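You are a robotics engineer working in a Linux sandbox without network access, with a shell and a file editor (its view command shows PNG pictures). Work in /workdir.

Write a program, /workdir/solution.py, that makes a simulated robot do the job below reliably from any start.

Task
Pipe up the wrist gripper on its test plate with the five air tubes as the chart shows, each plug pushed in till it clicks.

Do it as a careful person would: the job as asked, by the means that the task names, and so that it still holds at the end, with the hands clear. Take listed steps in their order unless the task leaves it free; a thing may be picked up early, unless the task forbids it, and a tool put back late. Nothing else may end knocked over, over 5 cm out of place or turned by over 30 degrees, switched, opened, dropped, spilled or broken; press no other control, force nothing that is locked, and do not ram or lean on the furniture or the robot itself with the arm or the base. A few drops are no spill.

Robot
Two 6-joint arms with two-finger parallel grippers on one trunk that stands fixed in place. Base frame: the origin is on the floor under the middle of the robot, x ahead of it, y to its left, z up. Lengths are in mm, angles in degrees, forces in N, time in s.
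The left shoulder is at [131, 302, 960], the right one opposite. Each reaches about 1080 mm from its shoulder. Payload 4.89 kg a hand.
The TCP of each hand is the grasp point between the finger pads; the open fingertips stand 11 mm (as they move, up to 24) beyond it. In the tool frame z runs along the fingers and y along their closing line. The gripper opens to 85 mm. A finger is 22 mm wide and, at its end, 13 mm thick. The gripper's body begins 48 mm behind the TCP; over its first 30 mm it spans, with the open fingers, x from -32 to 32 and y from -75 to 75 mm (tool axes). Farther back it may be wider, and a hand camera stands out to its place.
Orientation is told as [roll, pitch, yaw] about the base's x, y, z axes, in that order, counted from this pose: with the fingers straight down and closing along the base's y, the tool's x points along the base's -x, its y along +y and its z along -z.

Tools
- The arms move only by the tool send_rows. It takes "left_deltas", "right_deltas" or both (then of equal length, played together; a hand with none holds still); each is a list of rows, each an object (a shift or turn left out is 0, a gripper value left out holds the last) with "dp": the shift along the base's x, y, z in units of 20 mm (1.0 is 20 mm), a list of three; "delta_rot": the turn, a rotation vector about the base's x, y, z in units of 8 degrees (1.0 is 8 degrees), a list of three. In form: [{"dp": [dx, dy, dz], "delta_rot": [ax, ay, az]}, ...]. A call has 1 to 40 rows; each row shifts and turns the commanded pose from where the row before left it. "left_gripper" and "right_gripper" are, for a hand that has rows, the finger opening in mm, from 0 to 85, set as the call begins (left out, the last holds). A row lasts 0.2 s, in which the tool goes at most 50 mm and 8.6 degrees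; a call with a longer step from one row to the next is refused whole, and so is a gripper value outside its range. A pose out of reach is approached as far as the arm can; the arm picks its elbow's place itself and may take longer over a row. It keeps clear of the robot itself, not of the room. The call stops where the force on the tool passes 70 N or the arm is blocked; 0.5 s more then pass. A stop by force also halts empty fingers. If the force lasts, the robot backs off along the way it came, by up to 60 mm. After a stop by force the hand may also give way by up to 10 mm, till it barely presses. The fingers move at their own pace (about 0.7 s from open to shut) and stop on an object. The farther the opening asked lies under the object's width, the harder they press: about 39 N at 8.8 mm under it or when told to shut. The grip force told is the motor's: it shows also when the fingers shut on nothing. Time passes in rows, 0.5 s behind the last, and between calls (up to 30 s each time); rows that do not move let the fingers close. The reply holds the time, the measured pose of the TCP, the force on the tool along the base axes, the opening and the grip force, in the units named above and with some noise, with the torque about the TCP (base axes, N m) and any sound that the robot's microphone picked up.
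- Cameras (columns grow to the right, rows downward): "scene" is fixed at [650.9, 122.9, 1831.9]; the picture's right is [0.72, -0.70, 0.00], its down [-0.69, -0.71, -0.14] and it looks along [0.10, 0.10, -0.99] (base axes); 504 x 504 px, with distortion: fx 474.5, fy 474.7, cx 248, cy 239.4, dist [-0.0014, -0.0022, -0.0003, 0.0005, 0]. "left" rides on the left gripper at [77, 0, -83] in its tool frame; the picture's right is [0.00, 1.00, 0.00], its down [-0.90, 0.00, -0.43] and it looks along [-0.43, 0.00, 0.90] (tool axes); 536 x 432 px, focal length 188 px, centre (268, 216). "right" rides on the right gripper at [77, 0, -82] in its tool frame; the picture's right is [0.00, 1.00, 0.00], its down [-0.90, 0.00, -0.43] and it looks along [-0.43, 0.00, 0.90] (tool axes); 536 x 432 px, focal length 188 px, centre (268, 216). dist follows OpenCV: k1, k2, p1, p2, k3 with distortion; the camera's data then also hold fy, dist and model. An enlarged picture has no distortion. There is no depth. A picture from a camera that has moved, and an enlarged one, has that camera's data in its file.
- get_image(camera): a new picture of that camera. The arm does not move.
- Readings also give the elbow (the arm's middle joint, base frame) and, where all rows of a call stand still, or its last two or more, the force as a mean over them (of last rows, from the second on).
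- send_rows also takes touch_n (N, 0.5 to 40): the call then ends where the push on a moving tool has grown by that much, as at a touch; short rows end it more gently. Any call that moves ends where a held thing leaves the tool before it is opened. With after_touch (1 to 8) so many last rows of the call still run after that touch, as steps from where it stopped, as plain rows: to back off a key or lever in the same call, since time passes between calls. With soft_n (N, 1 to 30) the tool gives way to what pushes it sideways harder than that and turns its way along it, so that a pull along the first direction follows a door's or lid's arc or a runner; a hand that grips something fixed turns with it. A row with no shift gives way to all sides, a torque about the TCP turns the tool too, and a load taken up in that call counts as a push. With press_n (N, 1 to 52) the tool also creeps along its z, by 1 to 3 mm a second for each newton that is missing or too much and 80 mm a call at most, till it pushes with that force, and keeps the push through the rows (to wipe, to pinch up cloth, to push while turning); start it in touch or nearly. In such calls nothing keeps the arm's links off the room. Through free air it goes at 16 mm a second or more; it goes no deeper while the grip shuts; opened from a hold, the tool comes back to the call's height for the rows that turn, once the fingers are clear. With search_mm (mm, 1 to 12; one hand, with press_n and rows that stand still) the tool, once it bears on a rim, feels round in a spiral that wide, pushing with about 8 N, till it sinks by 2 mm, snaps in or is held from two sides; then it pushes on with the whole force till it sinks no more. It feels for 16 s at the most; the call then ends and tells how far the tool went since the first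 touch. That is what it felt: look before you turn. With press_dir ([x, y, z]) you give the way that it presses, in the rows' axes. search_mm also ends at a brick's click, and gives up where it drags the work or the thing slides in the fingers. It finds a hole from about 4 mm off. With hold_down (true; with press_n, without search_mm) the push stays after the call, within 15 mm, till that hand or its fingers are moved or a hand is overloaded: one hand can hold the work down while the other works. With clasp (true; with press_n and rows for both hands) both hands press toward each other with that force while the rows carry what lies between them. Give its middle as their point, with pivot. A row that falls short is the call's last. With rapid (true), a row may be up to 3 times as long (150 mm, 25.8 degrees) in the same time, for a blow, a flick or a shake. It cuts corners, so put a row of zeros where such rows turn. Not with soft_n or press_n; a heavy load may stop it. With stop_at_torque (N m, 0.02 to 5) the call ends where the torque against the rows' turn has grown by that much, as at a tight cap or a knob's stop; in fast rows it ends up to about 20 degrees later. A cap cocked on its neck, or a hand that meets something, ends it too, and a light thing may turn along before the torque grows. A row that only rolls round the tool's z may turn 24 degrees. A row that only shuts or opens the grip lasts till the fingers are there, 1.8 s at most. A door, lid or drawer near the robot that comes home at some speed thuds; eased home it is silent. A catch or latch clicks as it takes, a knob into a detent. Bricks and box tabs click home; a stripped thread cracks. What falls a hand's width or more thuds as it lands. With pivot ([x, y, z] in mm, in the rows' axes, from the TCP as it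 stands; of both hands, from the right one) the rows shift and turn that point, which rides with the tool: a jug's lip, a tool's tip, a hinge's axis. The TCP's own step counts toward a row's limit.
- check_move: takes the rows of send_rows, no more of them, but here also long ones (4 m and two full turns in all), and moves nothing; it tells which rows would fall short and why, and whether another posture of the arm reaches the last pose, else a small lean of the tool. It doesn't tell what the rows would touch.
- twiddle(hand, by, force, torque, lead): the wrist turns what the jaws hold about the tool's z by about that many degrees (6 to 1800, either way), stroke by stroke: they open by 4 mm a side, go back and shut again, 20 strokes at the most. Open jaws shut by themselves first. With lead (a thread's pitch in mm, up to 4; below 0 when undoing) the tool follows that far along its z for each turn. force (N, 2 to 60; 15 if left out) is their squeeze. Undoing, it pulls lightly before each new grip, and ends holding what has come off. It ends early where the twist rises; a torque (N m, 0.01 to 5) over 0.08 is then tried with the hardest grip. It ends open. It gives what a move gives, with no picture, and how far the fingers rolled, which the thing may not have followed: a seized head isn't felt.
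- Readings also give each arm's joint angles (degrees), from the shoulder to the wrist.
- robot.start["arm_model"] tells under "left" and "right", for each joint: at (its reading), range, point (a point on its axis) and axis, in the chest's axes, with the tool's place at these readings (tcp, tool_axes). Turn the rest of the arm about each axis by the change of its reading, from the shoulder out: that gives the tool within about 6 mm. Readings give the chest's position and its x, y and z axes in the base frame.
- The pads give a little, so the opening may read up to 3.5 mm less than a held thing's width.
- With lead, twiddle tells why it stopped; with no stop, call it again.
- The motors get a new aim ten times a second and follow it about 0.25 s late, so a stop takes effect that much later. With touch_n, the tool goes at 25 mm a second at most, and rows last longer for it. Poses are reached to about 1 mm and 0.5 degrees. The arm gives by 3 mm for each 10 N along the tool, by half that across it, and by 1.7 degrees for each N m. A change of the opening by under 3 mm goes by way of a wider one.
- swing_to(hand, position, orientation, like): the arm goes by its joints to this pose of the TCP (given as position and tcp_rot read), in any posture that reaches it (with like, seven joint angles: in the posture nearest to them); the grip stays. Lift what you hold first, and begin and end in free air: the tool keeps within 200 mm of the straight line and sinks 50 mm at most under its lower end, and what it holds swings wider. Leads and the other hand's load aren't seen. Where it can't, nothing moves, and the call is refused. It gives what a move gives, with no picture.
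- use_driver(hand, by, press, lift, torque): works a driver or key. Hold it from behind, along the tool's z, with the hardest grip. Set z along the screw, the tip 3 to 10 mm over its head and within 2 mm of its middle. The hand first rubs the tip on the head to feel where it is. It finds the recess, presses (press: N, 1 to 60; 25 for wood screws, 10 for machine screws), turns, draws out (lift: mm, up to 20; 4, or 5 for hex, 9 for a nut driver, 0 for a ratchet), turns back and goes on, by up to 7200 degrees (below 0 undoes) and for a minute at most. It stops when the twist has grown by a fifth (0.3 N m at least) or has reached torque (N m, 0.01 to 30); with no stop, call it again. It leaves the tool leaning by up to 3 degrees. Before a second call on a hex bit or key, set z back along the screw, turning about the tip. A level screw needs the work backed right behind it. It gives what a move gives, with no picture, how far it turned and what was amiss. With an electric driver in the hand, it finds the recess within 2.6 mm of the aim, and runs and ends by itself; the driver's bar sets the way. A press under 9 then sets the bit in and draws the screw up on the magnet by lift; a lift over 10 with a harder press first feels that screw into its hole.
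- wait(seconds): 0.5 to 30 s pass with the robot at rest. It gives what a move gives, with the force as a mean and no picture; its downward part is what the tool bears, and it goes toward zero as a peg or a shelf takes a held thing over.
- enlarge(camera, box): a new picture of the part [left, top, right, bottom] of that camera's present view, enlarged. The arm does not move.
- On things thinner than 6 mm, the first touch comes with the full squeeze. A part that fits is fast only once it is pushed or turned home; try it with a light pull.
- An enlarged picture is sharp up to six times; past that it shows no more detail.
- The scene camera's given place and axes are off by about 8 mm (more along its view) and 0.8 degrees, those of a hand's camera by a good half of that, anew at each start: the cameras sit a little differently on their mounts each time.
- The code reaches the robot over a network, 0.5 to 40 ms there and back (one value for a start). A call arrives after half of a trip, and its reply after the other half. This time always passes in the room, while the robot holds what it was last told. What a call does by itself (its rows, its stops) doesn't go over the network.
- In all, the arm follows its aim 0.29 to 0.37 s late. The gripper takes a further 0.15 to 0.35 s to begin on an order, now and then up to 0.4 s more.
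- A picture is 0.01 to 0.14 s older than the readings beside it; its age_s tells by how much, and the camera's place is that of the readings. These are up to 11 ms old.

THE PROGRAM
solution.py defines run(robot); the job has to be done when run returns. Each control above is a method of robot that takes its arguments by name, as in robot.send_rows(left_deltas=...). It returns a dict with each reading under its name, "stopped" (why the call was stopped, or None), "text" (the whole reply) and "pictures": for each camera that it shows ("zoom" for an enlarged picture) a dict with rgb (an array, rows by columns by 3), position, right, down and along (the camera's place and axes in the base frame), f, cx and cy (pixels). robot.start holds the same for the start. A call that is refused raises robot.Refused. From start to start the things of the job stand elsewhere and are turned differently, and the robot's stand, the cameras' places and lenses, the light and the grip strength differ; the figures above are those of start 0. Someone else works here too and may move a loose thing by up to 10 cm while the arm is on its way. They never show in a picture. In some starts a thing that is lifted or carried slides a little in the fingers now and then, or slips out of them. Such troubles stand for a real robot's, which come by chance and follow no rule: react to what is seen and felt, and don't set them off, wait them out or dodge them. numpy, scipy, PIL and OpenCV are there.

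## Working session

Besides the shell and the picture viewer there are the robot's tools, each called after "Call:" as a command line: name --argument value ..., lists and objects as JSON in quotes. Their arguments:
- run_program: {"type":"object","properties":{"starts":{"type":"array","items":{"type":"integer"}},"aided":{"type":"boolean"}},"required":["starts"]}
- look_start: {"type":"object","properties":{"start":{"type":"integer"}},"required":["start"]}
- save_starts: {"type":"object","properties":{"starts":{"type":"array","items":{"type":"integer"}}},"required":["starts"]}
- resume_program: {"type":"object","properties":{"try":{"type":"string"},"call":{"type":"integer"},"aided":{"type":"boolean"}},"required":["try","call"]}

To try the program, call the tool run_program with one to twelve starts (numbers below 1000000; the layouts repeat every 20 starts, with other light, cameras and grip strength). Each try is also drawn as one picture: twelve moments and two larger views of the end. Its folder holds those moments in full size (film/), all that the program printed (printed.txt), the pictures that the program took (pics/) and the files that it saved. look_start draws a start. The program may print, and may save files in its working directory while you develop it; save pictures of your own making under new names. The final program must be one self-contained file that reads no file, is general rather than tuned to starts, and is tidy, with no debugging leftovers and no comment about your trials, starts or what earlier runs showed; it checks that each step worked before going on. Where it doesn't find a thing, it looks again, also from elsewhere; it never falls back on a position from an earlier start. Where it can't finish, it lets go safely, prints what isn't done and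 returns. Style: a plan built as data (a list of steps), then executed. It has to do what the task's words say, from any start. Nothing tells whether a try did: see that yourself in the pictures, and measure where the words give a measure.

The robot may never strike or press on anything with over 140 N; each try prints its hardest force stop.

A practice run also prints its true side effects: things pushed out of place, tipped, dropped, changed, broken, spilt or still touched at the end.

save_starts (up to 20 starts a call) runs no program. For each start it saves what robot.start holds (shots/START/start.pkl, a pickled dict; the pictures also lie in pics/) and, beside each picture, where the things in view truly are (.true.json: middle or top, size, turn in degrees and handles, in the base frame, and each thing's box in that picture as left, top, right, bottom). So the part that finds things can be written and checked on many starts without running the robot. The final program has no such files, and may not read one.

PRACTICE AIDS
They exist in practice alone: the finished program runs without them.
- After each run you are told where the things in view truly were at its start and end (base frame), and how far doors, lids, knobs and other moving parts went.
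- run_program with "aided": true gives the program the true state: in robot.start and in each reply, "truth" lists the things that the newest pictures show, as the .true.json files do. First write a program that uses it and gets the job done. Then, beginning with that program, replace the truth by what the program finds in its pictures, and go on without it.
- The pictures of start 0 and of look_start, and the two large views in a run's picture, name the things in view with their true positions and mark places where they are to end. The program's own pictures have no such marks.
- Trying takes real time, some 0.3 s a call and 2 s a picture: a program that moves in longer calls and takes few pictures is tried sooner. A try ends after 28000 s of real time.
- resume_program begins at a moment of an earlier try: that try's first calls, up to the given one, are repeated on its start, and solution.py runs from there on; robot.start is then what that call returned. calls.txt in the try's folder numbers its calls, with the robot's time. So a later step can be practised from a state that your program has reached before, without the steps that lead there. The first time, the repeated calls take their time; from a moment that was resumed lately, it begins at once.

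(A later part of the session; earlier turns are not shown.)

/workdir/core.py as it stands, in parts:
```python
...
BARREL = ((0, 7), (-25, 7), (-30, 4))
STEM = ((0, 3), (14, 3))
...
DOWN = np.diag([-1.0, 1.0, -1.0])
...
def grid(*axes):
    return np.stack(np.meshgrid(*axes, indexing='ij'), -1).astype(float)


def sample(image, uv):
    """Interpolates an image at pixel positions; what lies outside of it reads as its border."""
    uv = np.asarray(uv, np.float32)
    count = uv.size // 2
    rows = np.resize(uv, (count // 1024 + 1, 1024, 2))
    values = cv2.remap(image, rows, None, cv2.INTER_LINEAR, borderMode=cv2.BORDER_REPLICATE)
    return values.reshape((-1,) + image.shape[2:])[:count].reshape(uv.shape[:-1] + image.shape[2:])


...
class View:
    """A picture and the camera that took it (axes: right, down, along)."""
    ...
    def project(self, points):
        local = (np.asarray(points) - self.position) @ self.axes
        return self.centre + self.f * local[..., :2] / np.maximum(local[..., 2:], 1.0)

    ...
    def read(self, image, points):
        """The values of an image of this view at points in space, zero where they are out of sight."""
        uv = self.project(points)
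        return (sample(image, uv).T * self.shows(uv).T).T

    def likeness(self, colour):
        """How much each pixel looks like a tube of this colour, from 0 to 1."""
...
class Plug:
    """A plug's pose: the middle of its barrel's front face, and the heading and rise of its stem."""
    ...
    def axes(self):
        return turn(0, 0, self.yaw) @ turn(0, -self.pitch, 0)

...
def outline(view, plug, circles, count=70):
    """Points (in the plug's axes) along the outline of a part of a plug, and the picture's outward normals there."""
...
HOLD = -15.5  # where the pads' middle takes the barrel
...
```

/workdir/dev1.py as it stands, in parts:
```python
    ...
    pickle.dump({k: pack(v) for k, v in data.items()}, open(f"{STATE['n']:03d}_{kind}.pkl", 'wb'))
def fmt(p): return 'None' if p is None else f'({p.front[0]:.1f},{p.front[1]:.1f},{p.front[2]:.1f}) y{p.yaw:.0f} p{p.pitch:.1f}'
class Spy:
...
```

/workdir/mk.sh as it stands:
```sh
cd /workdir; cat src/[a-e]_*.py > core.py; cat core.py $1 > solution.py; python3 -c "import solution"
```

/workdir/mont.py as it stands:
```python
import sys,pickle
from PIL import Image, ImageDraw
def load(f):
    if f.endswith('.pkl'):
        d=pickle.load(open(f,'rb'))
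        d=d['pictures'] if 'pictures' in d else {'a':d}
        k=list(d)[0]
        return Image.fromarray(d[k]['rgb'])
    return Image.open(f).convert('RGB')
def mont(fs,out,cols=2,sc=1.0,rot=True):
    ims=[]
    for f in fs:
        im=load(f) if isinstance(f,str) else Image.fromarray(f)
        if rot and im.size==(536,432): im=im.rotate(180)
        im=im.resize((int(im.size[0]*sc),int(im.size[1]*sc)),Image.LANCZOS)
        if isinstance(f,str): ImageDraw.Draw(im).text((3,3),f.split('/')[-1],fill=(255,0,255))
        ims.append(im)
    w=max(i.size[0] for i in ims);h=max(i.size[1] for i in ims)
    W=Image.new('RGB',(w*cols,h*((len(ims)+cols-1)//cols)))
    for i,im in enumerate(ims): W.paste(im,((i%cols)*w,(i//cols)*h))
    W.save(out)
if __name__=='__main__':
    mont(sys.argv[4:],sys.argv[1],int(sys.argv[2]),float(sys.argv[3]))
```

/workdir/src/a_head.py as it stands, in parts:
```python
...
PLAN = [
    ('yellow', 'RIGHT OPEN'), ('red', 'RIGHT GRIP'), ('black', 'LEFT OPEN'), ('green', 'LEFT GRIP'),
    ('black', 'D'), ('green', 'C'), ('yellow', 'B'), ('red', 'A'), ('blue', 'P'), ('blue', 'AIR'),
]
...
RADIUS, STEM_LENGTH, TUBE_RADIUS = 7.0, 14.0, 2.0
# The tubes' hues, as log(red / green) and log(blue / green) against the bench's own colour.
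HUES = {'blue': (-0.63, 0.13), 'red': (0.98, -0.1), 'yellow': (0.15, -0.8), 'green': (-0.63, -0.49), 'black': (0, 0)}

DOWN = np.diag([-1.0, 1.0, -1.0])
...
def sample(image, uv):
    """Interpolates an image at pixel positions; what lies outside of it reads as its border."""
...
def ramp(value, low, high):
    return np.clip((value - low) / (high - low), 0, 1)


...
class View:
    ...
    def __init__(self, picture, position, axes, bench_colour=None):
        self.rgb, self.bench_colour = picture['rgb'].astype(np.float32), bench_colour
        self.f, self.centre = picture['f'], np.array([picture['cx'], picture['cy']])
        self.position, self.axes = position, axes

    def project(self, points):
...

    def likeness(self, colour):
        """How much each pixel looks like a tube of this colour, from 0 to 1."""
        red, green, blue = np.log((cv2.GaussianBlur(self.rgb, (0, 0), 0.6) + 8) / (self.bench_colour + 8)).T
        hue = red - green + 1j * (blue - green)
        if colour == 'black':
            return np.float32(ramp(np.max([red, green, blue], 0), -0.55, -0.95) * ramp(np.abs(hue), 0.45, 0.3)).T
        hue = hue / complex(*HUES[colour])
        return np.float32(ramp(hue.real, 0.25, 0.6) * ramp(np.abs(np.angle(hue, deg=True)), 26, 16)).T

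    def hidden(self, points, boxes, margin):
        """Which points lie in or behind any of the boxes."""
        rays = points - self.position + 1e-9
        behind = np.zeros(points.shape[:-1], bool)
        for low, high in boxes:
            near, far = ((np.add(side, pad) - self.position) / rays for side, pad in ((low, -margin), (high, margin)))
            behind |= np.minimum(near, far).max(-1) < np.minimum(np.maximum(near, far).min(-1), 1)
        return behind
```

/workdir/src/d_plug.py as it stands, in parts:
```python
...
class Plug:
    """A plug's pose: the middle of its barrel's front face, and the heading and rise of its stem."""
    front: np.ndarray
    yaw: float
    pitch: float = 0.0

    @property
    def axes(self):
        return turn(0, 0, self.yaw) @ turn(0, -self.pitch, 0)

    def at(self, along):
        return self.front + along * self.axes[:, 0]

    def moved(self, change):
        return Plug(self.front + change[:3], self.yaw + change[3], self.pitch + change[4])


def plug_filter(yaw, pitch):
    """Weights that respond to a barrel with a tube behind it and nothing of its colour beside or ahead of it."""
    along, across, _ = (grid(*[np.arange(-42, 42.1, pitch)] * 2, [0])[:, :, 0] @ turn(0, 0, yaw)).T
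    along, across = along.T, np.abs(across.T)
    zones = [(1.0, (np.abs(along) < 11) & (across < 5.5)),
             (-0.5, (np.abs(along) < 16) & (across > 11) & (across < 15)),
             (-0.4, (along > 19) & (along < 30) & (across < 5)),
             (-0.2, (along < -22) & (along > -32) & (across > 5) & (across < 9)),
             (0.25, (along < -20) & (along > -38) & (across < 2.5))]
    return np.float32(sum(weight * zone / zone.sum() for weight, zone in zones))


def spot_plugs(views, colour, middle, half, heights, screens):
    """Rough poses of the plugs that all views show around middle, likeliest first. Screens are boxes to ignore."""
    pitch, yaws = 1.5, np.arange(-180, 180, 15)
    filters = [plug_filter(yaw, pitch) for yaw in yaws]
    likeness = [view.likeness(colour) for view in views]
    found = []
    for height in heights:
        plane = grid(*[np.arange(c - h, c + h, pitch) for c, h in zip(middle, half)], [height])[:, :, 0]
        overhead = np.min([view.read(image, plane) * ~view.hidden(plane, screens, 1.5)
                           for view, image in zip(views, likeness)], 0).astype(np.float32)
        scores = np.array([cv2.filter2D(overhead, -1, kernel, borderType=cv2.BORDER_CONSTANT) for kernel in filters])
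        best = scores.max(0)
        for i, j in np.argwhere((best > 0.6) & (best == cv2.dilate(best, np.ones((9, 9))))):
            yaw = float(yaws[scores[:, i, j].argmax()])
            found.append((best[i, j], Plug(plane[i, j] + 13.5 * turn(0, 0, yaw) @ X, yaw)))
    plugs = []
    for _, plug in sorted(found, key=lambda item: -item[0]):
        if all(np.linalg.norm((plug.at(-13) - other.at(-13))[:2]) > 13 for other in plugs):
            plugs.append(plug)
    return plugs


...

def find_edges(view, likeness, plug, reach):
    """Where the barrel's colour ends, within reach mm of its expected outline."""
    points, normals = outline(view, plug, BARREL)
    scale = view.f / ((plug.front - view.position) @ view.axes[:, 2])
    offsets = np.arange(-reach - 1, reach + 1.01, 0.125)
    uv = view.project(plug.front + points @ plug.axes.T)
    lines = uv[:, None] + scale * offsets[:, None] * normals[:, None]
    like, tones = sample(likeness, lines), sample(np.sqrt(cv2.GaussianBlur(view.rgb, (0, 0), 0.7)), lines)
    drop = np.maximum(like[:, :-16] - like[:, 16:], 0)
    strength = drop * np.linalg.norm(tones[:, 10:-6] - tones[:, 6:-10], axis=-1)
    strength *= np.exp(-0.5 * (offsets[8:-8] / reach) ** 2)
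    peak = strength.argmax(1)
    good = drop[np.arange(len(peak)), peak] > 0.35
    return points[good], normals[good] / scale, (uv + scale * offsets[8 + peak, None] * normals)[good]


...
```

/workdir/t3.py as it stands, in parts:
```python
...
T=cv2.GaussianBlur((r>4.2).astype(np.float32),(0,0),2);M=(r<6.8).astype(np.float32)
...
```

Call:
run_program --starts '[20]' --aided true

```text
start 20: the program ran to its end; ended at 550 s after 371 calls; force stops 0; side effects: none; picture: runs/011_start20/film.png
truly, at the start (base frame, mm): blue air tube middle [732.0, 520.0, 743.0]; blue tube plug middle [818.0, 548.0, 747.0], turned -84.0 degrees; blue tube plug middle [822.0, 510.0, 747.0], turned -84.0 degrees; red air tube middle [864.0, 475.0, 743.0]; red tube plug middle [988.0, 495.0, 747.0], turned -90.0 degrees; red tube plug middle [988.0, 457.0, 747.0], turned -90.0 degrees; yellow air tube middle [725.0, 432.0, 743.0]; yellow tube plug middle [847.0, 403.0, 747.0], turned -112.0 degrees; yellow tube plug middle [833.0, 367.0, 747.0], turned -112.0 degrees; green air tube middle [860.0, -14.0, 745.0]; green tube plug middle [981.0, 19.0, 747.0], turned -87.0 degrees; green tube plug middle [995.0, -24.0, 747.0], turned -87.0 degrees; black air tube middle [878.0, -56.0, 744.0]; black tube plug middle [1011.0, -96.0, 747.0], turned -114.0 degrees; black tube plug middle [986.0, -130.0, 747.0], turned -109.0 degrees; star knob middle [745.0, -380.0, 887.0], turned -90.0 degrees
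truly, at the end (base frame, mm): blue air tube middle [809.0, 250.0, 817.0]; blue tube plug middle [892.0, 286.0, 840.0], turned -90.0 degrees; blue tube plug middle [892.0, 228.0, 840.0], turned -90.0 degrees; red air tube middle [753.0, 205.0, 775.0]; red tube plug middle [890.0, 190.0, 840.0], turned -90.0 degrees; red tube plug middle [808.0, 134.0, 773.0], turned -90.0 degrees; yellow air tube middle [754.0, 168.0, 776.0]; yellow tube plug middle [892.0, 152.0, 840.0], turned -90.0 degrees; yellow tube plug middle [808.0, 92.0, 773.0], turned -90.0 degrees; green air tube middle [841.0, 14.0, 744.0]; green tube plug middle [975.0, 16.0, 747.0], turned -89.0 degrees; green tube plug middle [962.0, -25.0, 747.0], turned -106.0 degrees; black air tube middle [790.0, 97.0, 756.0]; black tube plug middle [956.0, -51.0, 748.0], turned 61.0 degrees; black tube plug middle [808.0, 268.0, 773.0], turned -90.0 degrees; star knob middle [745.0, -380.0, 887.0], turned -90.0 degrees
'(-68.5,-165.5,-26.0) y165 p0.0'] true ['(167.1,-163.4,-25.7) y1 p0.0', '(153.8,-206.8,-25.7) y-16 p0.0']
   over [] true []
   over ['(157.0,-207.8,-26.0) y-15 p0.0', '(171.0,-163.8,-26.0) y0 p0.0', '(23.0,-175.3,-26.0) y165 p0.0', '(0.5,-148.3,-26.0) y165 p0.0'] true ['(167.1,-163.4,-25.7) y1 p0.0', '(153.8,-206.8,-25.7) y-16 p0.0']
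green to C: no green plug was found within reach
yellow B t 354.4 n 45
   over ['(-49.0,158.1,-26.0) y45 p0.0'] true ['(-46.9,162.1,-25.7) y48 p0.0']
   close (-47.1,162.0,-26.3) y48 p-1.3 true (-46.9,162.1,-25.7) y48 p0.0
   take left 0
   held lift (17.8,-0.0,-18.8) y0 p0.0 true (17.6,0.1,-18.4) y-0 p1.3 w 14.0
   held port (17.8,-0.0,-18.8) y0 p0.0 true (18.0,0.2,-17.4) y0 p-1.0 w 13.6
   pushed [17.  -0.1 -0.9] [-21.2   2.    0.4] True
red A t 394.5 n 49
   over ['(-75.8,191.1,-26.0) y60 p0.0'] true ['(-72.0,193.9,-25.7) y57 p0.0']
   close (-71.3,193.8,-27.4) y57 p-2.5 true (-72.0,193.9,-25.7) y57 p0.0
   take left 0
   held lift (19.1,-0.0,-19.5) y0 p0.3 true (18.9,0.2,-18.0) y0 p2.8 w 14.0
   held port (19.1,-0.0,-19.5) y0 p0.3 true (18.5,-0.5,-17.2) y-1 p-3.7 w 13.6
   pushed [18.1 -0.1 -0.7] [-17.6   1.5   1.6] False
red to A: the plug did not click
red A t 439.0 n 53
   over ['(-2.5,-14.3,-26.0) y-45 p0.0'] true ['(82.9,10.2,66.0) y-1 p-2.0']
   close None true (82.9,10.2,66.0) y-1 p-2.0
   take left 0
      STOP 456.1 stopped in row 4 (left hand): the held thing left the tool; the commanded pose is now the measured one
red to A: the plug slipped out of the fingers
blue P t 462.8 n 55
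   over [] true []
   over ['(13.5,368.1,-26.0) y0 p0.0', '(10.5,333.6,-26.0) y0 p0.0'] true ['(9.5,368.1,-25.7) y-1 p0.0', '(6.5,331.7,-25.7) y-4 p0.0']
   close (6.4,331.8,-25.9) y-3 p-2.0 true (6.5,331.7,-25.7) y-4 p0.0
   take left 0
   held lift (14.7,0.0,-19.4) y0 p-0.2 true (15.1,-0.4,-18.7) y-0 p1.8 w 14.0
   held port (14.7,0.0,-19.4) y0 p-0.2 true (14.7,0.4,-20.1) y0 p-2.5 w 14.0
   pushed [17.8  0.  -0.1] [-20.5  -0.    2.1] True
blue AIR t 503.7 n 60
   over ['(-99.5,164.4,-26.0) y105 p0.0', '(-1.5,-25.6,-26.0) y0 p0.0', '(-62.5,-16.1,-26.0) y165 p0.0', '(-49.5,-25.6,-26.0) y-180 p0.0'] true ['(-103.0,168.5,-23.3) y110 p10.0']
   close (-102.2,169.0,-26.6) y107 p-10.7 true (-103.0,168.5,-23.3) y110 p10.0
   take left 0
   held lift (16.0,0.0,-19.3) y0 p-0.3 true (16.1,0.8,-15.0) y4 p20.4 w 14.0
   held port (16.0,0.0,-19.3) y0 p-0.3 true (16.3,-0.3,-18.4) y-0 p-0.3 w 14.0
   pushed [17.2 -0.2 -0.7] [-21.5   2.3   1.4] True
```

```bash
cd /workdir; head -52 runs/011_start20/printed.txt | cut -c1-210; grep -n "left the tool" -B3 -A3 runs/011_start20/calls.txt | cut -c1-200 | head
```

```text
rig [816.1 179.8 772.7] [ 0.   0.  -0.1] mounts [ 3.6 -0.7  1.2 -0.2 -0.2 -0.2] [-0.9  2.3  1.8 -0.2  0.  -0.1] [185.7 195.5 199.3] [185.9 200.9 206.5] t 48.8
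yellow RIGHT OPEN t 48.8 n 0
   over ['(41.5,221.6,-26.0) y-15 p0.0', '(26.5,187.1,-26.0) y-15 p0.0'] true ['(38.1,220.3,-25.7) y-22 p0.0', '(24.1,184.3,-25.7) y-22 p0.0']
   close (24.0,184.6,-26.6) y-22 p-1.2 true (24.1,184.3,-25.7) y-22 p0.0
   take left 0
   held lift (14.4,-0.0,-18.3) y0 p0.2 true (14.4,0.1,-17.2) y1 p1.5 w 14.3
   held port (14.4,-0.0,-18.3) y0 p0.2 true (14.5,0.4,-17.2) y0 p-0.8 w 14.3
   pushed [14.8 -0.4 -0.1] [-20.9   3.5   2. ] True
red RIGHT GRIP t 86.2 n 4
   over [] true []
   over ['(183.0,276.9,-26.0) y0 p0.0', '(183.0,314.4,-26.0) y0 p0.0'] true ['(179.5,315.5,-25.7) y0 p0.0', '(179.6,277.5,-25.7) y0 p0.0']
   close (179.6,277.5,-26.8) y-0 p-2.7 true (179.6,277.5,-25.7) y0 p0.0
   take left 8
   held lift (15.7,-0.0,-22.7) y0 p-8.2 true (16.1,-0.1,-21.5) y0 p-5.5 w 13.9
   held port (15.7,-0.0,-22.7) y0 p-8.2 true (16.1,-0.0,-22.4) y0 p-11.2 w 13.9
   pushed [16.1 -0.4 -0.6] [-21.1   3.3   1.6] True
black LEFT OPEN t 128.7 n 9
   over ['(182.5,-311.6,-26.0) y-15 p0.0', '(206.7,-283.4,-26.0) y-30 p0.0'] true ['(202.5,-278.8,-25.7) y-24 p0.0', '(177.8,-312.2,-25.7) y-19 p0.0']
   close (178.6,-311.8,-27.3) y-17 p5.0 true (177.8,-312.2,-25.7) y-19 p0.0
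   take right 65
   over ['(-66.0,-396.7,-26.0) y-90 p0.0', '(187.2,-279.0,-26.0) y-30 p0.0'] true ['(184.6,-273.7,-25.7) y-23 p0.0', '(-67.2,-392.8,-25.7) y266 p0.0']
   close None true (-67.2,-392.8,-25.7) y266 p0.0
   take left 15
   held lift (17.3,-0.0,-25.5) y0 p-14.9 true (17.5,0.5,-25.5) y0 p-14.9 w 13.8
   held port (17.3,-0.0,-25.5) y0 p-14.9 true (16.8,-0.3,-25.4) y-0 p-14.8 w 13.4
   pushed [15.3 -0.1 -0.2] [-21.1  -1.2   4.5] True
green LEFT GRIP t 209.5 n 15
   over [] true []
   over ['(157.0,-207.0,-26.0) y-15 p0.0', '(171.0,-163.0,-26.0) y0 p0.0', '(23.0,-174.5,-26.0) y165 p0.0', '(2.0,-147.5,-26.0) y165 p0.0'] true ['(167.1,-163.4,-25.7) y1 p0.0', '(153.8,-206.8,-25.7) y-16 p0.0'
   over ['(157.0,-206.8,-26.0) y-15 p0.0', '(156.0,-162.8,-26.0) y0 p0.0', '(24.5,-174.4,-26.0) y165 p0.0', '(51.0,-186.8,-26.0) y-180 p0.0', '(-49.5,-177.8,-26.0) y-180 p0.0', '(-70.0,-165.4,-26.0) y165 p0.0']
   over [] true []
   over ['(169.5,-164.8,-26.0) y0 p0.0', '(154.0,-207.3,-26.0) y-15 p0.0', '(24.5,-176.3,-26.0) y165 p0.0', '(2.0,-149.3,-26.0) y165 p0.0'] true ['(167.1,-163.4,-25.7) y1 p0.0', '(153.8,-206.8,-25.7) y-16 p0.0'
green to LEFT GRIP: no green plug was found within reach
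green LEFT GRIP t 234.3 n 20
   over ['(155.5,-207.1,-26.0) y-15 p0.0', '(172.5,-163.1,-26.0) y0 p0.0', '(21.5,-174.6,-26.0) y165 p0.0', '(0.5,-147.6,-26.0) y165 p0.0', '(49.5,-188.6,-26.0) y-180 p0.0'] true ['(167.1,-163.4,-25.7) y1 p0.0'
   over [] true []
   over ['(158.5,-207.2,-26.0) y-15 p0.0', '(157.5,-163.2,-26.0) y0 p0.0', '(24.5,-173.2,-26.0) y165 p0.0', '(77.5,-189.2,-26.0) y-15 p0.0', '(-45.0,-178.2,-26.0) y-180 p0.0', '(-71.5,-164.2,-26.0) y165 p0.0'] 
   over [] true []
   over ['(171.0,-163.6,-26.0) y0 p0.0', '(157.0,-207.6,-26.0) y-15 p0.0', '(23.0,-175.1,-26.0) y165 p0.0', '(3.5,-149.6,-26.0) y165 p0.0'] true ['(167.1,-163.4,-25.7) y1 p0.0', '(153.8,-206.8,-25.7) y-16 p0.0'
green to LEFT GRIP: no green plug was found within reach
black D t 258.4 n 25
   over ['(151.2,-237.6,-26.0) y-30 p0.0'] true ['(133.2,-226.7,-25.1) y151 p-3.0']
   over ['(216.3,441.5,-26.0) y-150 p0.0'] true []
   over ['(152.7,-237.6,-26.0) y-30 p0.0', '(191.5,206.6,-26.0) y-135 p0.0', '(227.7,236.4,-26.0) y30 p0.0', '(241.2,284.4,-26.0) y30 p0.0', '(228.8,-217.0,-26.0) y-60 p0.0'] true ['(133.2,-226.7,-25.1) y151 p-
   over [] true []
   over ['(151.2,-237.6,-26.0) y-30 p0.0'] true ['(133.2,-226.7,-25.1) y151 p-3.0']
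black to D: no black plug was found within reach
black D t 282.6 n 30
   over ['(151.2,-237.6,-26.0) y-30 p0.0'] true ['(133.2,-226.7,-25.1) y151 p-3.0']
   over ['(224.2,445.2,-26.0) y-120 p0.0'] true []
   over ['(152.7,-237.7,-26.0) y-30 p0.0', '(190.0,206.5,-26.0) y-135 p0.0', '(229.2,239.3,-26.0) y30 p0.0', '(222.0,199.5,-26.0) y-90 p0.0', '(217.8,270.8,-26.0) y-150 p0.0', '(228.8,-217.2,-26.0) y-60 p0.0'] 
   over [] true []
```

View /workdir/runs/011_start20/film.png

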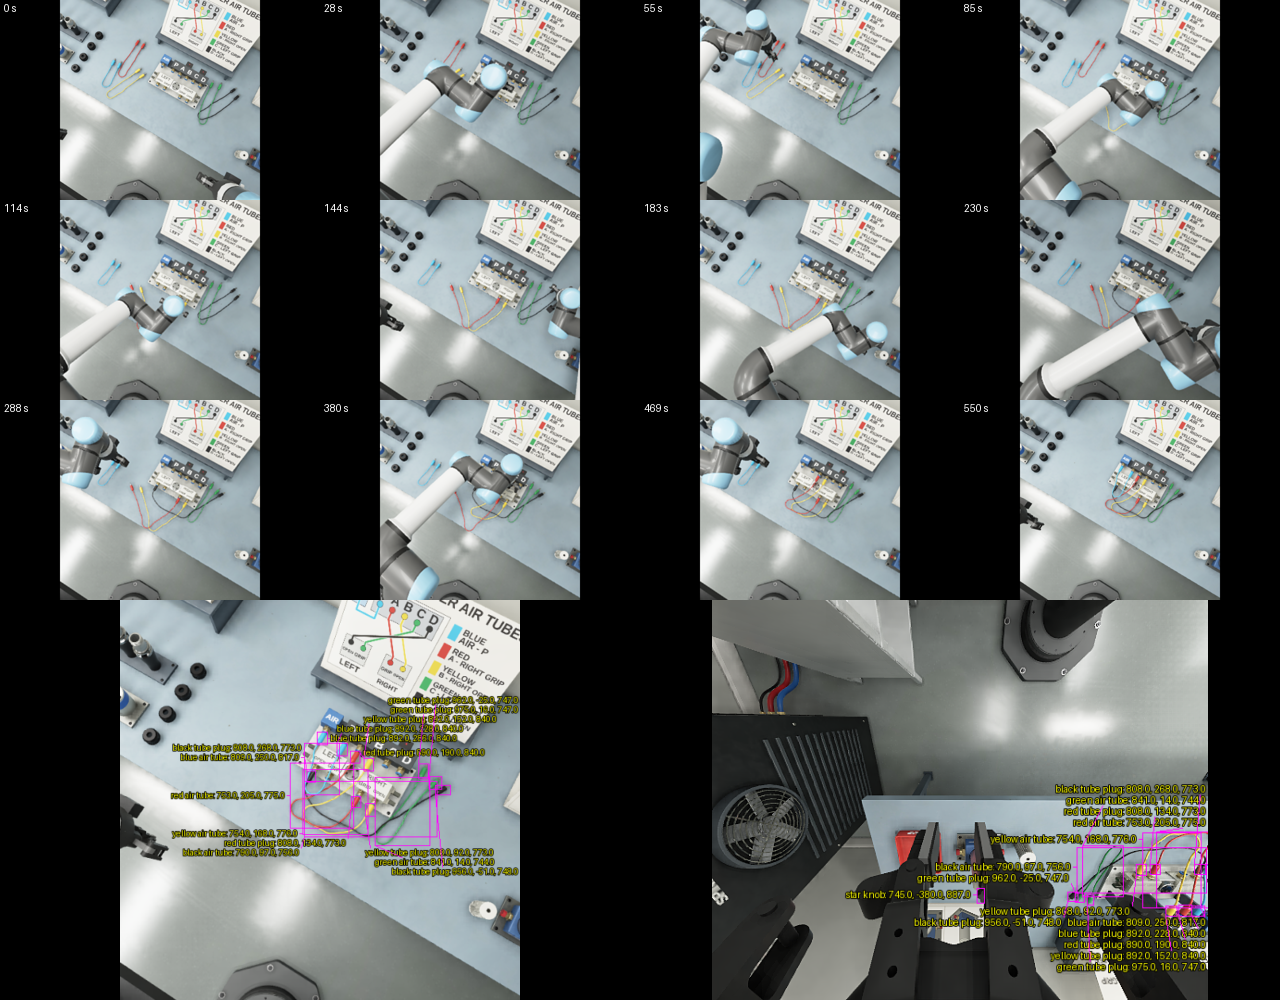

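```bash
cd /workdir; cat > dv.py <<'E'
from core import *
import pickle,glob,sys
from mont import mont
np.set_printoptions(precision=1,suppress=True,linewidth=200)
def V(d): return View(d,d['position'],d['axes'],d['bench'])
def P(d): return None if d is None else Plug(np.array(d['front']),d['yaw'],d['pitch'])
def load(f): return pickle.load(open(f,'rb'))
def fmt(p): return 'None' if p is None else f'({p.front[0]:.1f},{p.front[1]:.1f},{p.front[2]:.1f}) y{p.yaw:.0f} p{p.pitch:.1f}'
def topview(v,xr=(-240,240),yr=(-420,500),res=1.2,z=-28,tag=''):
    pl=grid(np.arange(xr[1],xr[0],-res),np.arange(yr[1],yr[0],-res),[z])[:,:,0]
    im=np.ascontiguousarray(v.read(v.rgb,pl).astype(np.uint8));cv2.putText(im,tag,(2,12),0,0.4,(255,0,255));return im
def draw(v,plugs,circles=(BARREL,STEM),sc=1):
    im=cv2.resize(v.rgb.astype(np.uint8),None,fx=sc,fy=sc,interpolation=cv2.INTER_CUBIC)
    for p,col in zip(plugs,[(255,0,255),(255,255,255),(0,255,0),(255,128,0)]*9):
        if p is None: continue
        for c in circles:
            for u,w in v.project(p.front+outline(v,p,c,50)[0]@p.axes.T): cv2.circle(im,(int(round((u+.5)*sc-.5)),int(round((w+.5)*sc-.5))),0,col)
    return im
if __name__=='__main__':
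    ims=[]
    for f in sys.argv[2:]:
        f=glob.glob(f'runs/{sys.argv[1]}*/{int(f):03d}_*.pkl')[0];d=load(f);tag=f.split('/')[-1]+' '+d['colour']
        if 'over' in f:
            v=V(d['view']);y=v.position[1];ims.append(topview(v,yr=(y-320,y+320),tag=tag))
        else:
            for v in d.get('views') or [d['view']]:
                im=np.ascontiguousarray(draw(V(v),[P(d.get('est'))])[::-1,::-1]);cv2.putText(im,tag,(2,12),0,0.4,(255,0,255));ims.append(im)
    mont(ims,'v/a.png',3,1,rot=False)
E
python3 dv.py 011 10 12 13 17 30
```

```text
(no output)
```

View /workdir/v/a.png

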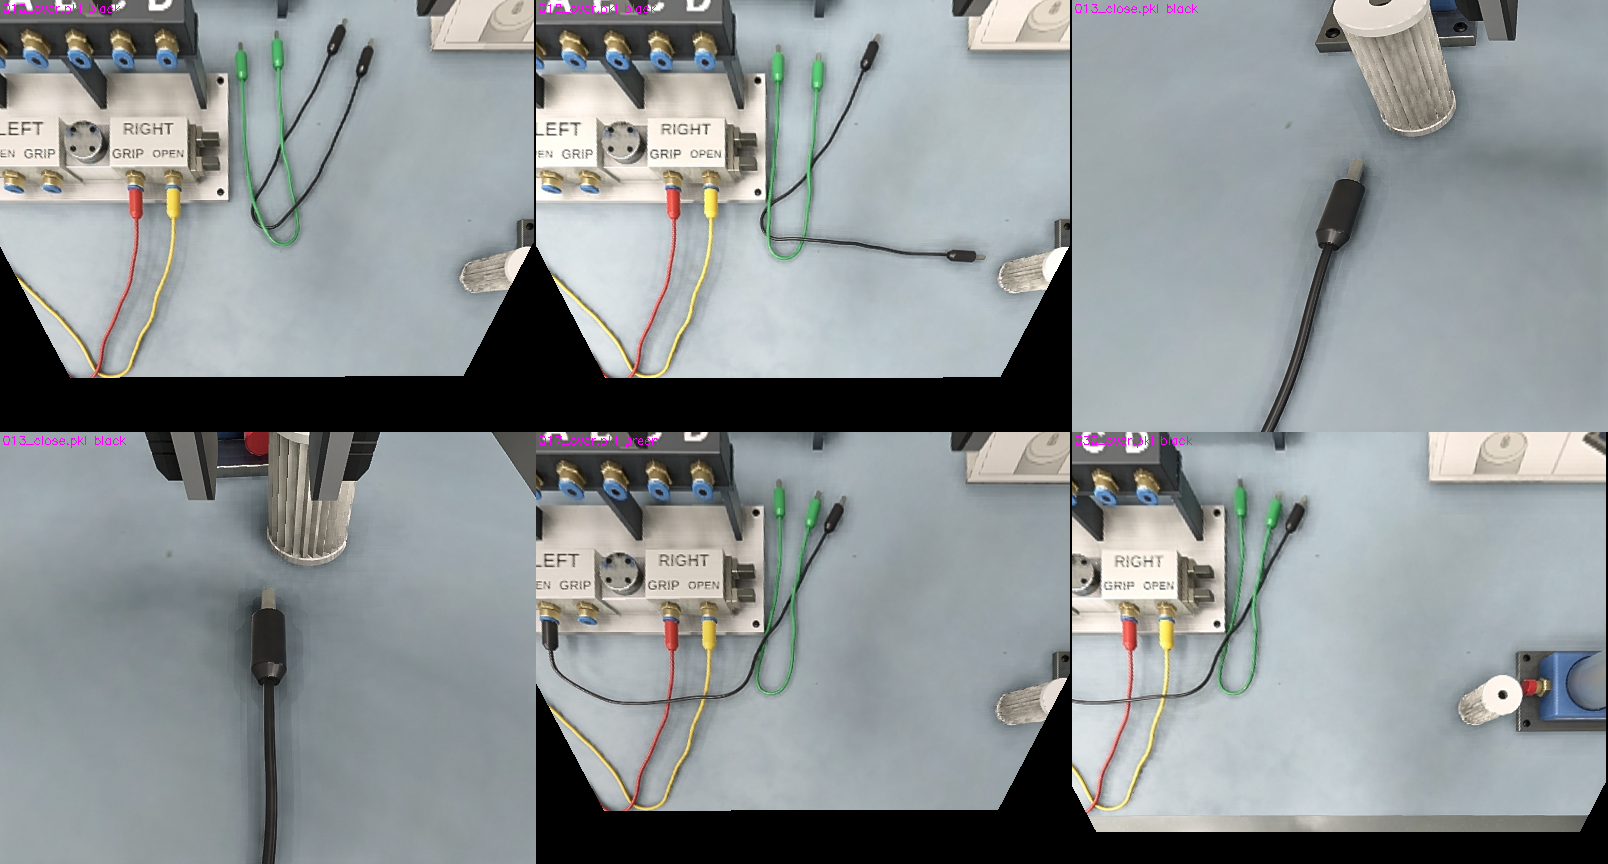

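```bash
cd /workdir; cat > u5.py <<'E'
from dv import *
ims=[]
for f in (17,61):
    d=load(glob.glob(f'runs/011*/{f:03d}_*')[0]);v=V(d['view']);y=v.position[1];print(d['colour'],d['seated'])
    ims.append(topview(v,yr=(y-320,y+320)))
    r,g,b=np.log((cv2.GaussianBlur(v.rgb,(0,0),0.6)+8)/(v.bench_colour+8)).T
    w=V(d['view'])
    w.rgb=np.dstack([(128+(r-g).T*120),128+np.max([r,g,b],0).T*0,(128+(b-g).T*120)]).clip(0,255).astype(np.float32);ims.append(topview(w,yr=(y-320,y+320)))
    w.rgb=255*np.dstack([v.likeness('black'),v.likeness('green'),v.likeness('blue')]);ims.append(topview(w,yr=(y-320,y+320)))
mont(ims,'v/a.png',3,1,rot=False)
E
python3 u5.py
```

```text
green {'RIGHT OPEN': 'yellow', 'RIGHT GRIP': 'red', 'LEFT OPEN': 'black'}
blue {'RIGHT OPEN': 'yellow', 'RIGHT GRIP': 'red', 'LEFT OPEN': 'black', 'B': 'yellow', 'P': 'blue'}
```

View /workdir/v/a.png

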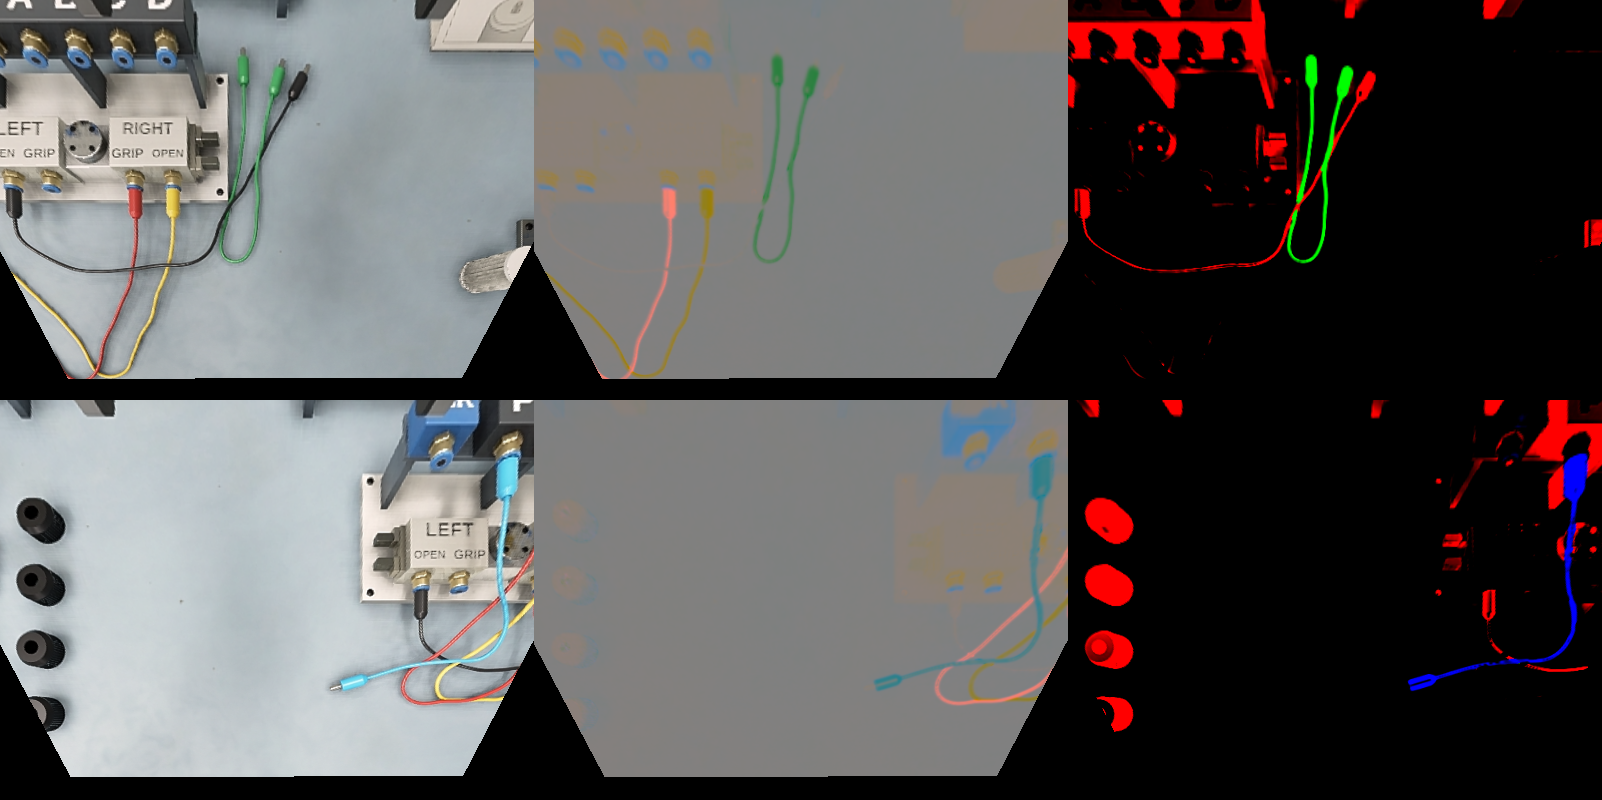

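```bash
cd /workdir; cat > u6.py <<'E'
from dv import *
ims=[]
for f in sorted(glob.glob('runs/011*/*held.pkl')):
    d=load(f);v=V(d['view']);p,R=d['pose'];up=R@DOWN;h=P(d['held'])
    w=Plug(p+up@h.front,np.degrees(np.arctan2(up[1,0],up[0,0])),h.pitch+np.degrees(np.arcsin(up[2,0])))
    im=np.ascontiguousarray(draw(v,[w])[::-1,::-1][:,170:366]);cv2.putText(im,f[-12:-9]+d['tag'],(2,12),0,0.4,(255,0,255));ims.append(im)
mont(ims,'v/a.png',8,1,rot=False)
E
python3 u6.py
```

```text
(no output)
```

View /workdir/v/a.png

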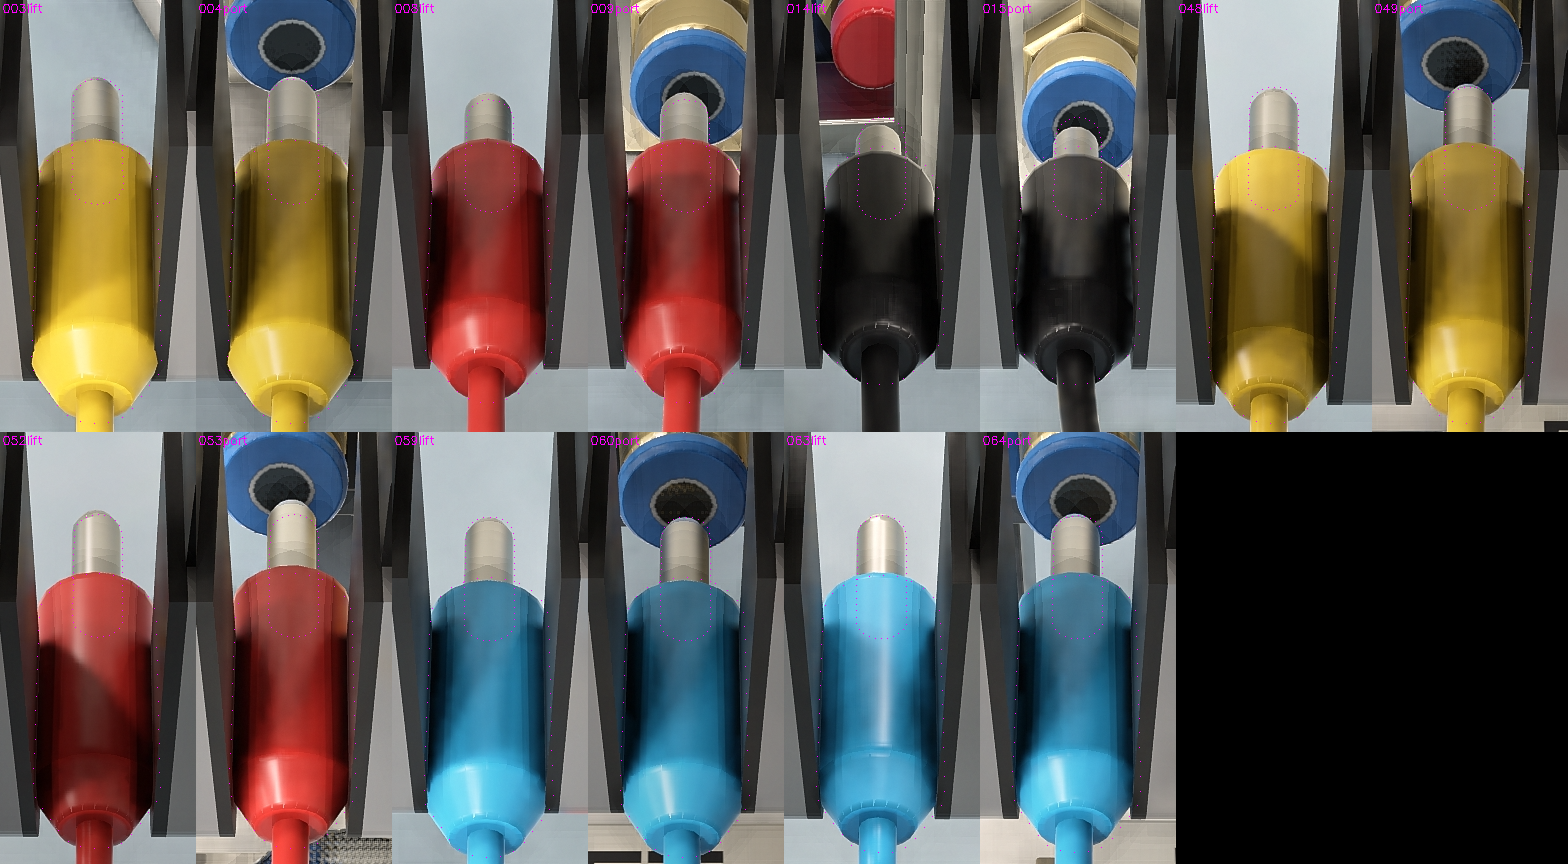

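```bash
cd /workdir; python3 - <<'E'
s=open('src/a_head.py').read()
a=s.index("    def likeness(self");b=s.index("    def hidden(self")
s=s[:a]+'''    def likeness(self, colour):
        """How much each pixel looks like a tube of this colour, or like a plug's steel stem, from 0 to 1."""
        if colour not in self.maps:
            red, green, blue = np.log((cv2.GaussianBlur(self.rgb, (0, 0), 0.6) + 8) / (self.bench_colour + 8)).T
            hue, light = red - green + 1j * (blue - green), np.max([red, green, blue], 0)
            if colour == 'black':
                like = ramp(light, -0.5, -0.95) * ramp(np.abs(hue), 0.45, 0.3)
            elif colour == 'steel':
                like = ramp(light, -1.0, -0.6) * ramp(np.abs(hue - HUES[colour]), 0.3, 0.15)
            else:
                hue = hue / HUES[colour]
                like = ramp(hue.real, 0.25, 0.65) * ramp(np.abs(np.angle(hue, deg=True)), 26, 16)
            self.maps[colour] = np.ascontiguousarray(like.T, np.float32)
        return self.maps[colour]

'''+s[b:]
s=s.replace("        self.position, self.axes = position, axes\n","        self.position, self.axes, self.maps = position, axes, {}\n")
s=s.replace('''# The tubes' hues, as log(red / green) and log(blue / green) against the bench's own colour.
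HUES = {'blue': (-0.63, 0.13), 'red': (0.98, -0.1), 'yellow': (0.15, -0.8), 'green': (-0.63, -0.49), 'black': (0, 0)}
''','''COLOURS = sorted({colour for colour, _ in PLAN})
# Hues against the bench's own colour, as log(red / green) + j log(blue / green).
HUES = {'blue': -0.63 + 0.13j, 'red': 0.98 - 0.1j, 'yellow': 0.15 - 0.8j, 'green': -0.63 - 0.49j, 'steel': 0.1 - 0.1j}
''')
open('src/a_head.py','w').write(s)
s=open('src/d_plug.py').read()
a=s.index("def find_edges");
s=s[:a]+'''def find_edges(view, colour, plug, reach, held):
    """Where a barrel's colour or a stem's steel ends, within reach mm of its expected outline."""
    points, normals = outline(view, plug, STEM if colour == 'steel' else BARREL)
    if held:  # the pads darken the barrel's flanks, and the barrel hides the stem's root
        seen = points[:, 0] > 9 if colour == 'steel' else np.abs(points[:, 1]) < 6.3
        points, normals = points[seen], normals[seen]
    scale = view.f / ((plug.front - view.position) @ view.axes[:, 2])
    offsets = np.arange(-reach - 1, reach + 1.01, 0.0625)
    uv = view.project(plug.front + points @ plug.axes.T)
    lines = uv[:, None] + scale * offsets[:, None] * normals[:, None]
    like, tones = sample(view.likeness(colour), lines), sample(np.sqrt(cv2.GaussianBlur(view.rgb, (0, 0), 0.8)), lines)
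    inner, outer = like[:, 4:-28], like[:, 28:-4]
    drop = inner * (1 - 0.6 * outer) if colour == 'steel' else np.maximum(inner - outer, 0)
    strength = drop * np.linalg.norm(tones[:, 18:-14] - tones[:, 14:-18], axis=-1)
    peak = (strength * np.exp(-0.5 * (offsets[16:-16] / reach) ** 2)).argmax(1)
    good = drop[np.arange(len(peak)), peak] > 0.33
    return view, points[good], normals[good] / scale, (uv + scale * offsets[16 + peak, None] * normals)[good], len(good)


def fit_plug(plug, views, colour, expected=None):
    """Refines a plug's pose on its outline, and gives the share of the outline that matches.

    A lying plug takes two views. For one that the fingers hold, one view and the expected pose are enough.
    """
    held = expected is not None
    anchor, leeway = (expected, (12, 3, 3, 3, 25)) if held else (plug, (40, 40, 40, 90, 60))
    for reach in (3, 2, 1, 0.5) if held else (6, 4, 3, 2, 1.5, 1):
        edges = [find_edges(view, part, plug, reach, held) for view in views for part in (colour, 'steel')[:1 + held]]

        def misses(change):
            trial = plug.moved(change)
            return [((view.project(trial.front + points @ trial.axes.T) - pixels) * normals).sum(1)
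                    for view, points, normals, pixels, _ in edges]

        def errors(change):
            return np.concatenate(misses(change) + [(plug.vector + change - anchor.vector) / leeway / 4])

        change = least_squares(errors, np.zeros(5), loss='cauchy', f_scale=0.25 * reach).x
        match = min((np.abs(miss) < 0.6 * reach).sum() / edge[-1] for miss, edge in zip(misses(change), edges))
        plug = plug.moved(change)
    return plug, match


def fit_held(expected, view, colour):
    """The pose of a plug between the fingers, even if it has slid or turned there, or None if it is unclear."""
    best = fit_plug(expected, [view], colour, expected)
    if best[1] < 0.85:
        for along, pitch in grid([-5, 0, 5], [-24, -12, 0, 12, 24]).reshape(-1, 2):
            guess = Plug(expected.at(HOLD + along), 0.0, expected.pitch + pitch)
            guess.front = guess.at(-HOLD)
            best = max(best, fit_plug(guess, [view], colour, expected), key=lambda fit: fit[1])
    return best


def clutter(views, points):
    """How surely a tube or plug of any colour lies at each point."""
    return np.min([view.read(np.max([view.likeness(colour) for colour in COLOURS], 0), points) for view in views], 0)


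'''
s=s.replace('''    def at(self, along):''','''    @property
    def vector(self):
        return np.r_[self.front, self.yaw, self.pitch]

    def at(self, along):''')
s=s.replace('''    zones = [(1.0, (np.abs(along) < 11) & (across < 5.5)),''','''    zones = [(1.0, (np.abs(along) < 11) & (across > 2.5) & (across < 6.5)),''').replace("best > 0.6)","best > 0.65)")
open('src/d_plug.py','w').write(s)
E
sh mk.sh dev1.py; cat > u7.py <<'E'
from dv import *
import time
ims=[]
for f in sorted(sum([glob.glob(f'runs/{r}*/*held.pkl') for r in sys.argv[1:]],[])):
    d=load(f);v=V(d['view']);p,R=d['pose'];up=R@DOWN;h=P(d['held'])
    if 'local' not in d: v.position,v.axes=up.T@(v.position-p),up.T@v.axes
    t=time.time();e,m=fit_held(h,v,d['colour'])
    print(f[5:8],f[-12:-9],d['tag'],d['colour'][:3],fmt(h),'| est',fmt(e),'%.2f'%m,'| true',fmt(P(d['true'])),'%.1fs'%(time.time()-t))
    im=np.ascontiguousarray(draw(v,[e])[::-1,::-1][:,170:366]);cv2.putText(im,f[-12:-9]+d['tag'],(2,12),0,0.4,(255,0,255));ims.append(im)
mont(ims,'v/a.png',8,1,rot=False)
E
python3 u7.py 011
```

```text
011 003 lift yel (14.4,-0.0,-18.3) y0 p0.2 | est (14.9,0.3,-18.6) y0 p-0.4 0.89 | true (14.4,0.1,-17.2) y1 p1.5 0.1s
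011 004 port yel (14.4,-0.0,-18.3) y0 p0.2 | est (15.0,0.3,-18.6) y-0 p0.2 0.86 | true (14.5,0.4,-17.2) y0 p-0.8 0.1s
011 008 lift red (15.7,-0.0,-22.7) y0 p-8.2 | est (16.4,0.2,-22.6) y0 p-7.1 0.72 | true (16.1,-0.1,-21.5) y0 p-5.5 1.7s
011 009 port red (15.7,-0.0,-22.7) y0 p-8.2 | est (16.8,0.3,-22.9) y0 p-6.6 0.89 | true (16.1,-0.0,-22.4) y0 p-11.2 0.1s
011 014 lift bla (17.3,-0.0,-25.5) y0 p-14.9 | est (22.4,0.5,-31.2) y1 p-11.2 0.70 | true (17.5,0.5,-25.5) y0 p-14.9 1.7s
011 015 port bla (17.3,-0.0,-25.5) y0 p-14.9 | est (18.5,0.3,-28.0) y0 p-15.2 0.81 | true (16.8,-0.3,-25.4) y-0 p-14.8 1.5s
011 048 lift yel (17.8,-0.0,-18.8) y0 p0.0 | est (18.2,0.1,-19.6) y-0 p-0.2 0.89 | true (17.6,0.1,-18.4) y-0 p1.3 0.1s
011 049 port yel (17.8,-0.0,-18.8) y0 p0.0 | est (18.4,0.3,-18.9) y0 p-0.4 0.89 | true (18.0,0.2,-17.4) y0 p-1.0 0.1s
011 052 lift red (19.1,-0.0,-19.5) y0 p0.3 | est (19.3,0.2,-19.4) y-0 p1.3 0.89 | true (18.9,0.2,-18.0) y0 p2.8 0.1s
011 053 port red (19.1,-0.0,-19.5) y0 p0.3 | est (19.7,0.3,-18.4) y0 p3.6 0.85 | true (18.5,-0.5,-17.2) y-1 p-3.7 0.1s
011 059 lift blu (14.7,0.0,-19.4) y0 p-0.2 | est (15.7,0.2,-20.7) y-0 p0.6 0.89 | true (15.1,-0.4,-18.7) y-0 p1.8 0.1s
011 060 port blu (14.7,0.0,-19.4) y0 p-0.2 | est (15.8,0.2,-20.7) y-0 p1.1 0.83 | true (14.7,0.4,-20.1) y0 p-2.5 1.7s
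011 063 lift blu (16.0,0.0,-19.3) y0 p-0.3 | est (16.1,0.2,-19.4) y-0 p-2.2 0.89 | true (16.1,0.8,-15.0) y4 p20.4 0.1s
011 064 port blu (16.0,0.0,-19.3) y0 p-0.3 | est (16.8,0.3,-19.8) y0 p-0.9 0.86 | true (16.3,-0.3,-18.4) y-0 p-0.3 0.1s
```

```bash
cd /workdir; cat > u8.py <<'E'
from dv import *
ims=[]
for n in (4,15,60):
    f=glob.glob(f'runs/011*/{n:03d}_held.pkl')[0]
    d=load(f);v=V(d['view']);p,R=d['pose'];up=R@DOWN;h=P(d['held']);v.position,v.axes=up.T@(v.position-p),up.T@v.axes
    e,m=fit_held(h,v,d['colour'])
    im=draw(v,[e],sc=2)
    for part in (d['colour'],'steel'):
        for u,w in find_edges(v,part,e,1,True)[3]: cv2.circle(im,(int(round(2*u+.5)),int(round(2*w+.5))),1,(0,255,0))
    ims.append(np.ascontiguousarray(im[::-1,::-1][120:,360:712]))
import t7
d=load('runs/010_start0/lying.pkl');im=d['pictures']['zoom']['rgb'][::-1,::-1][150:250,190:340];ims.append(cv2.resize(im,None,fx=3.5,fy=3.5,interpolation=cv2.INTER_CUBIC))
mont(ims,'v/a.png',4,0.8,rot=False)
E
python3 u8.py
```

```text
(no output)
```

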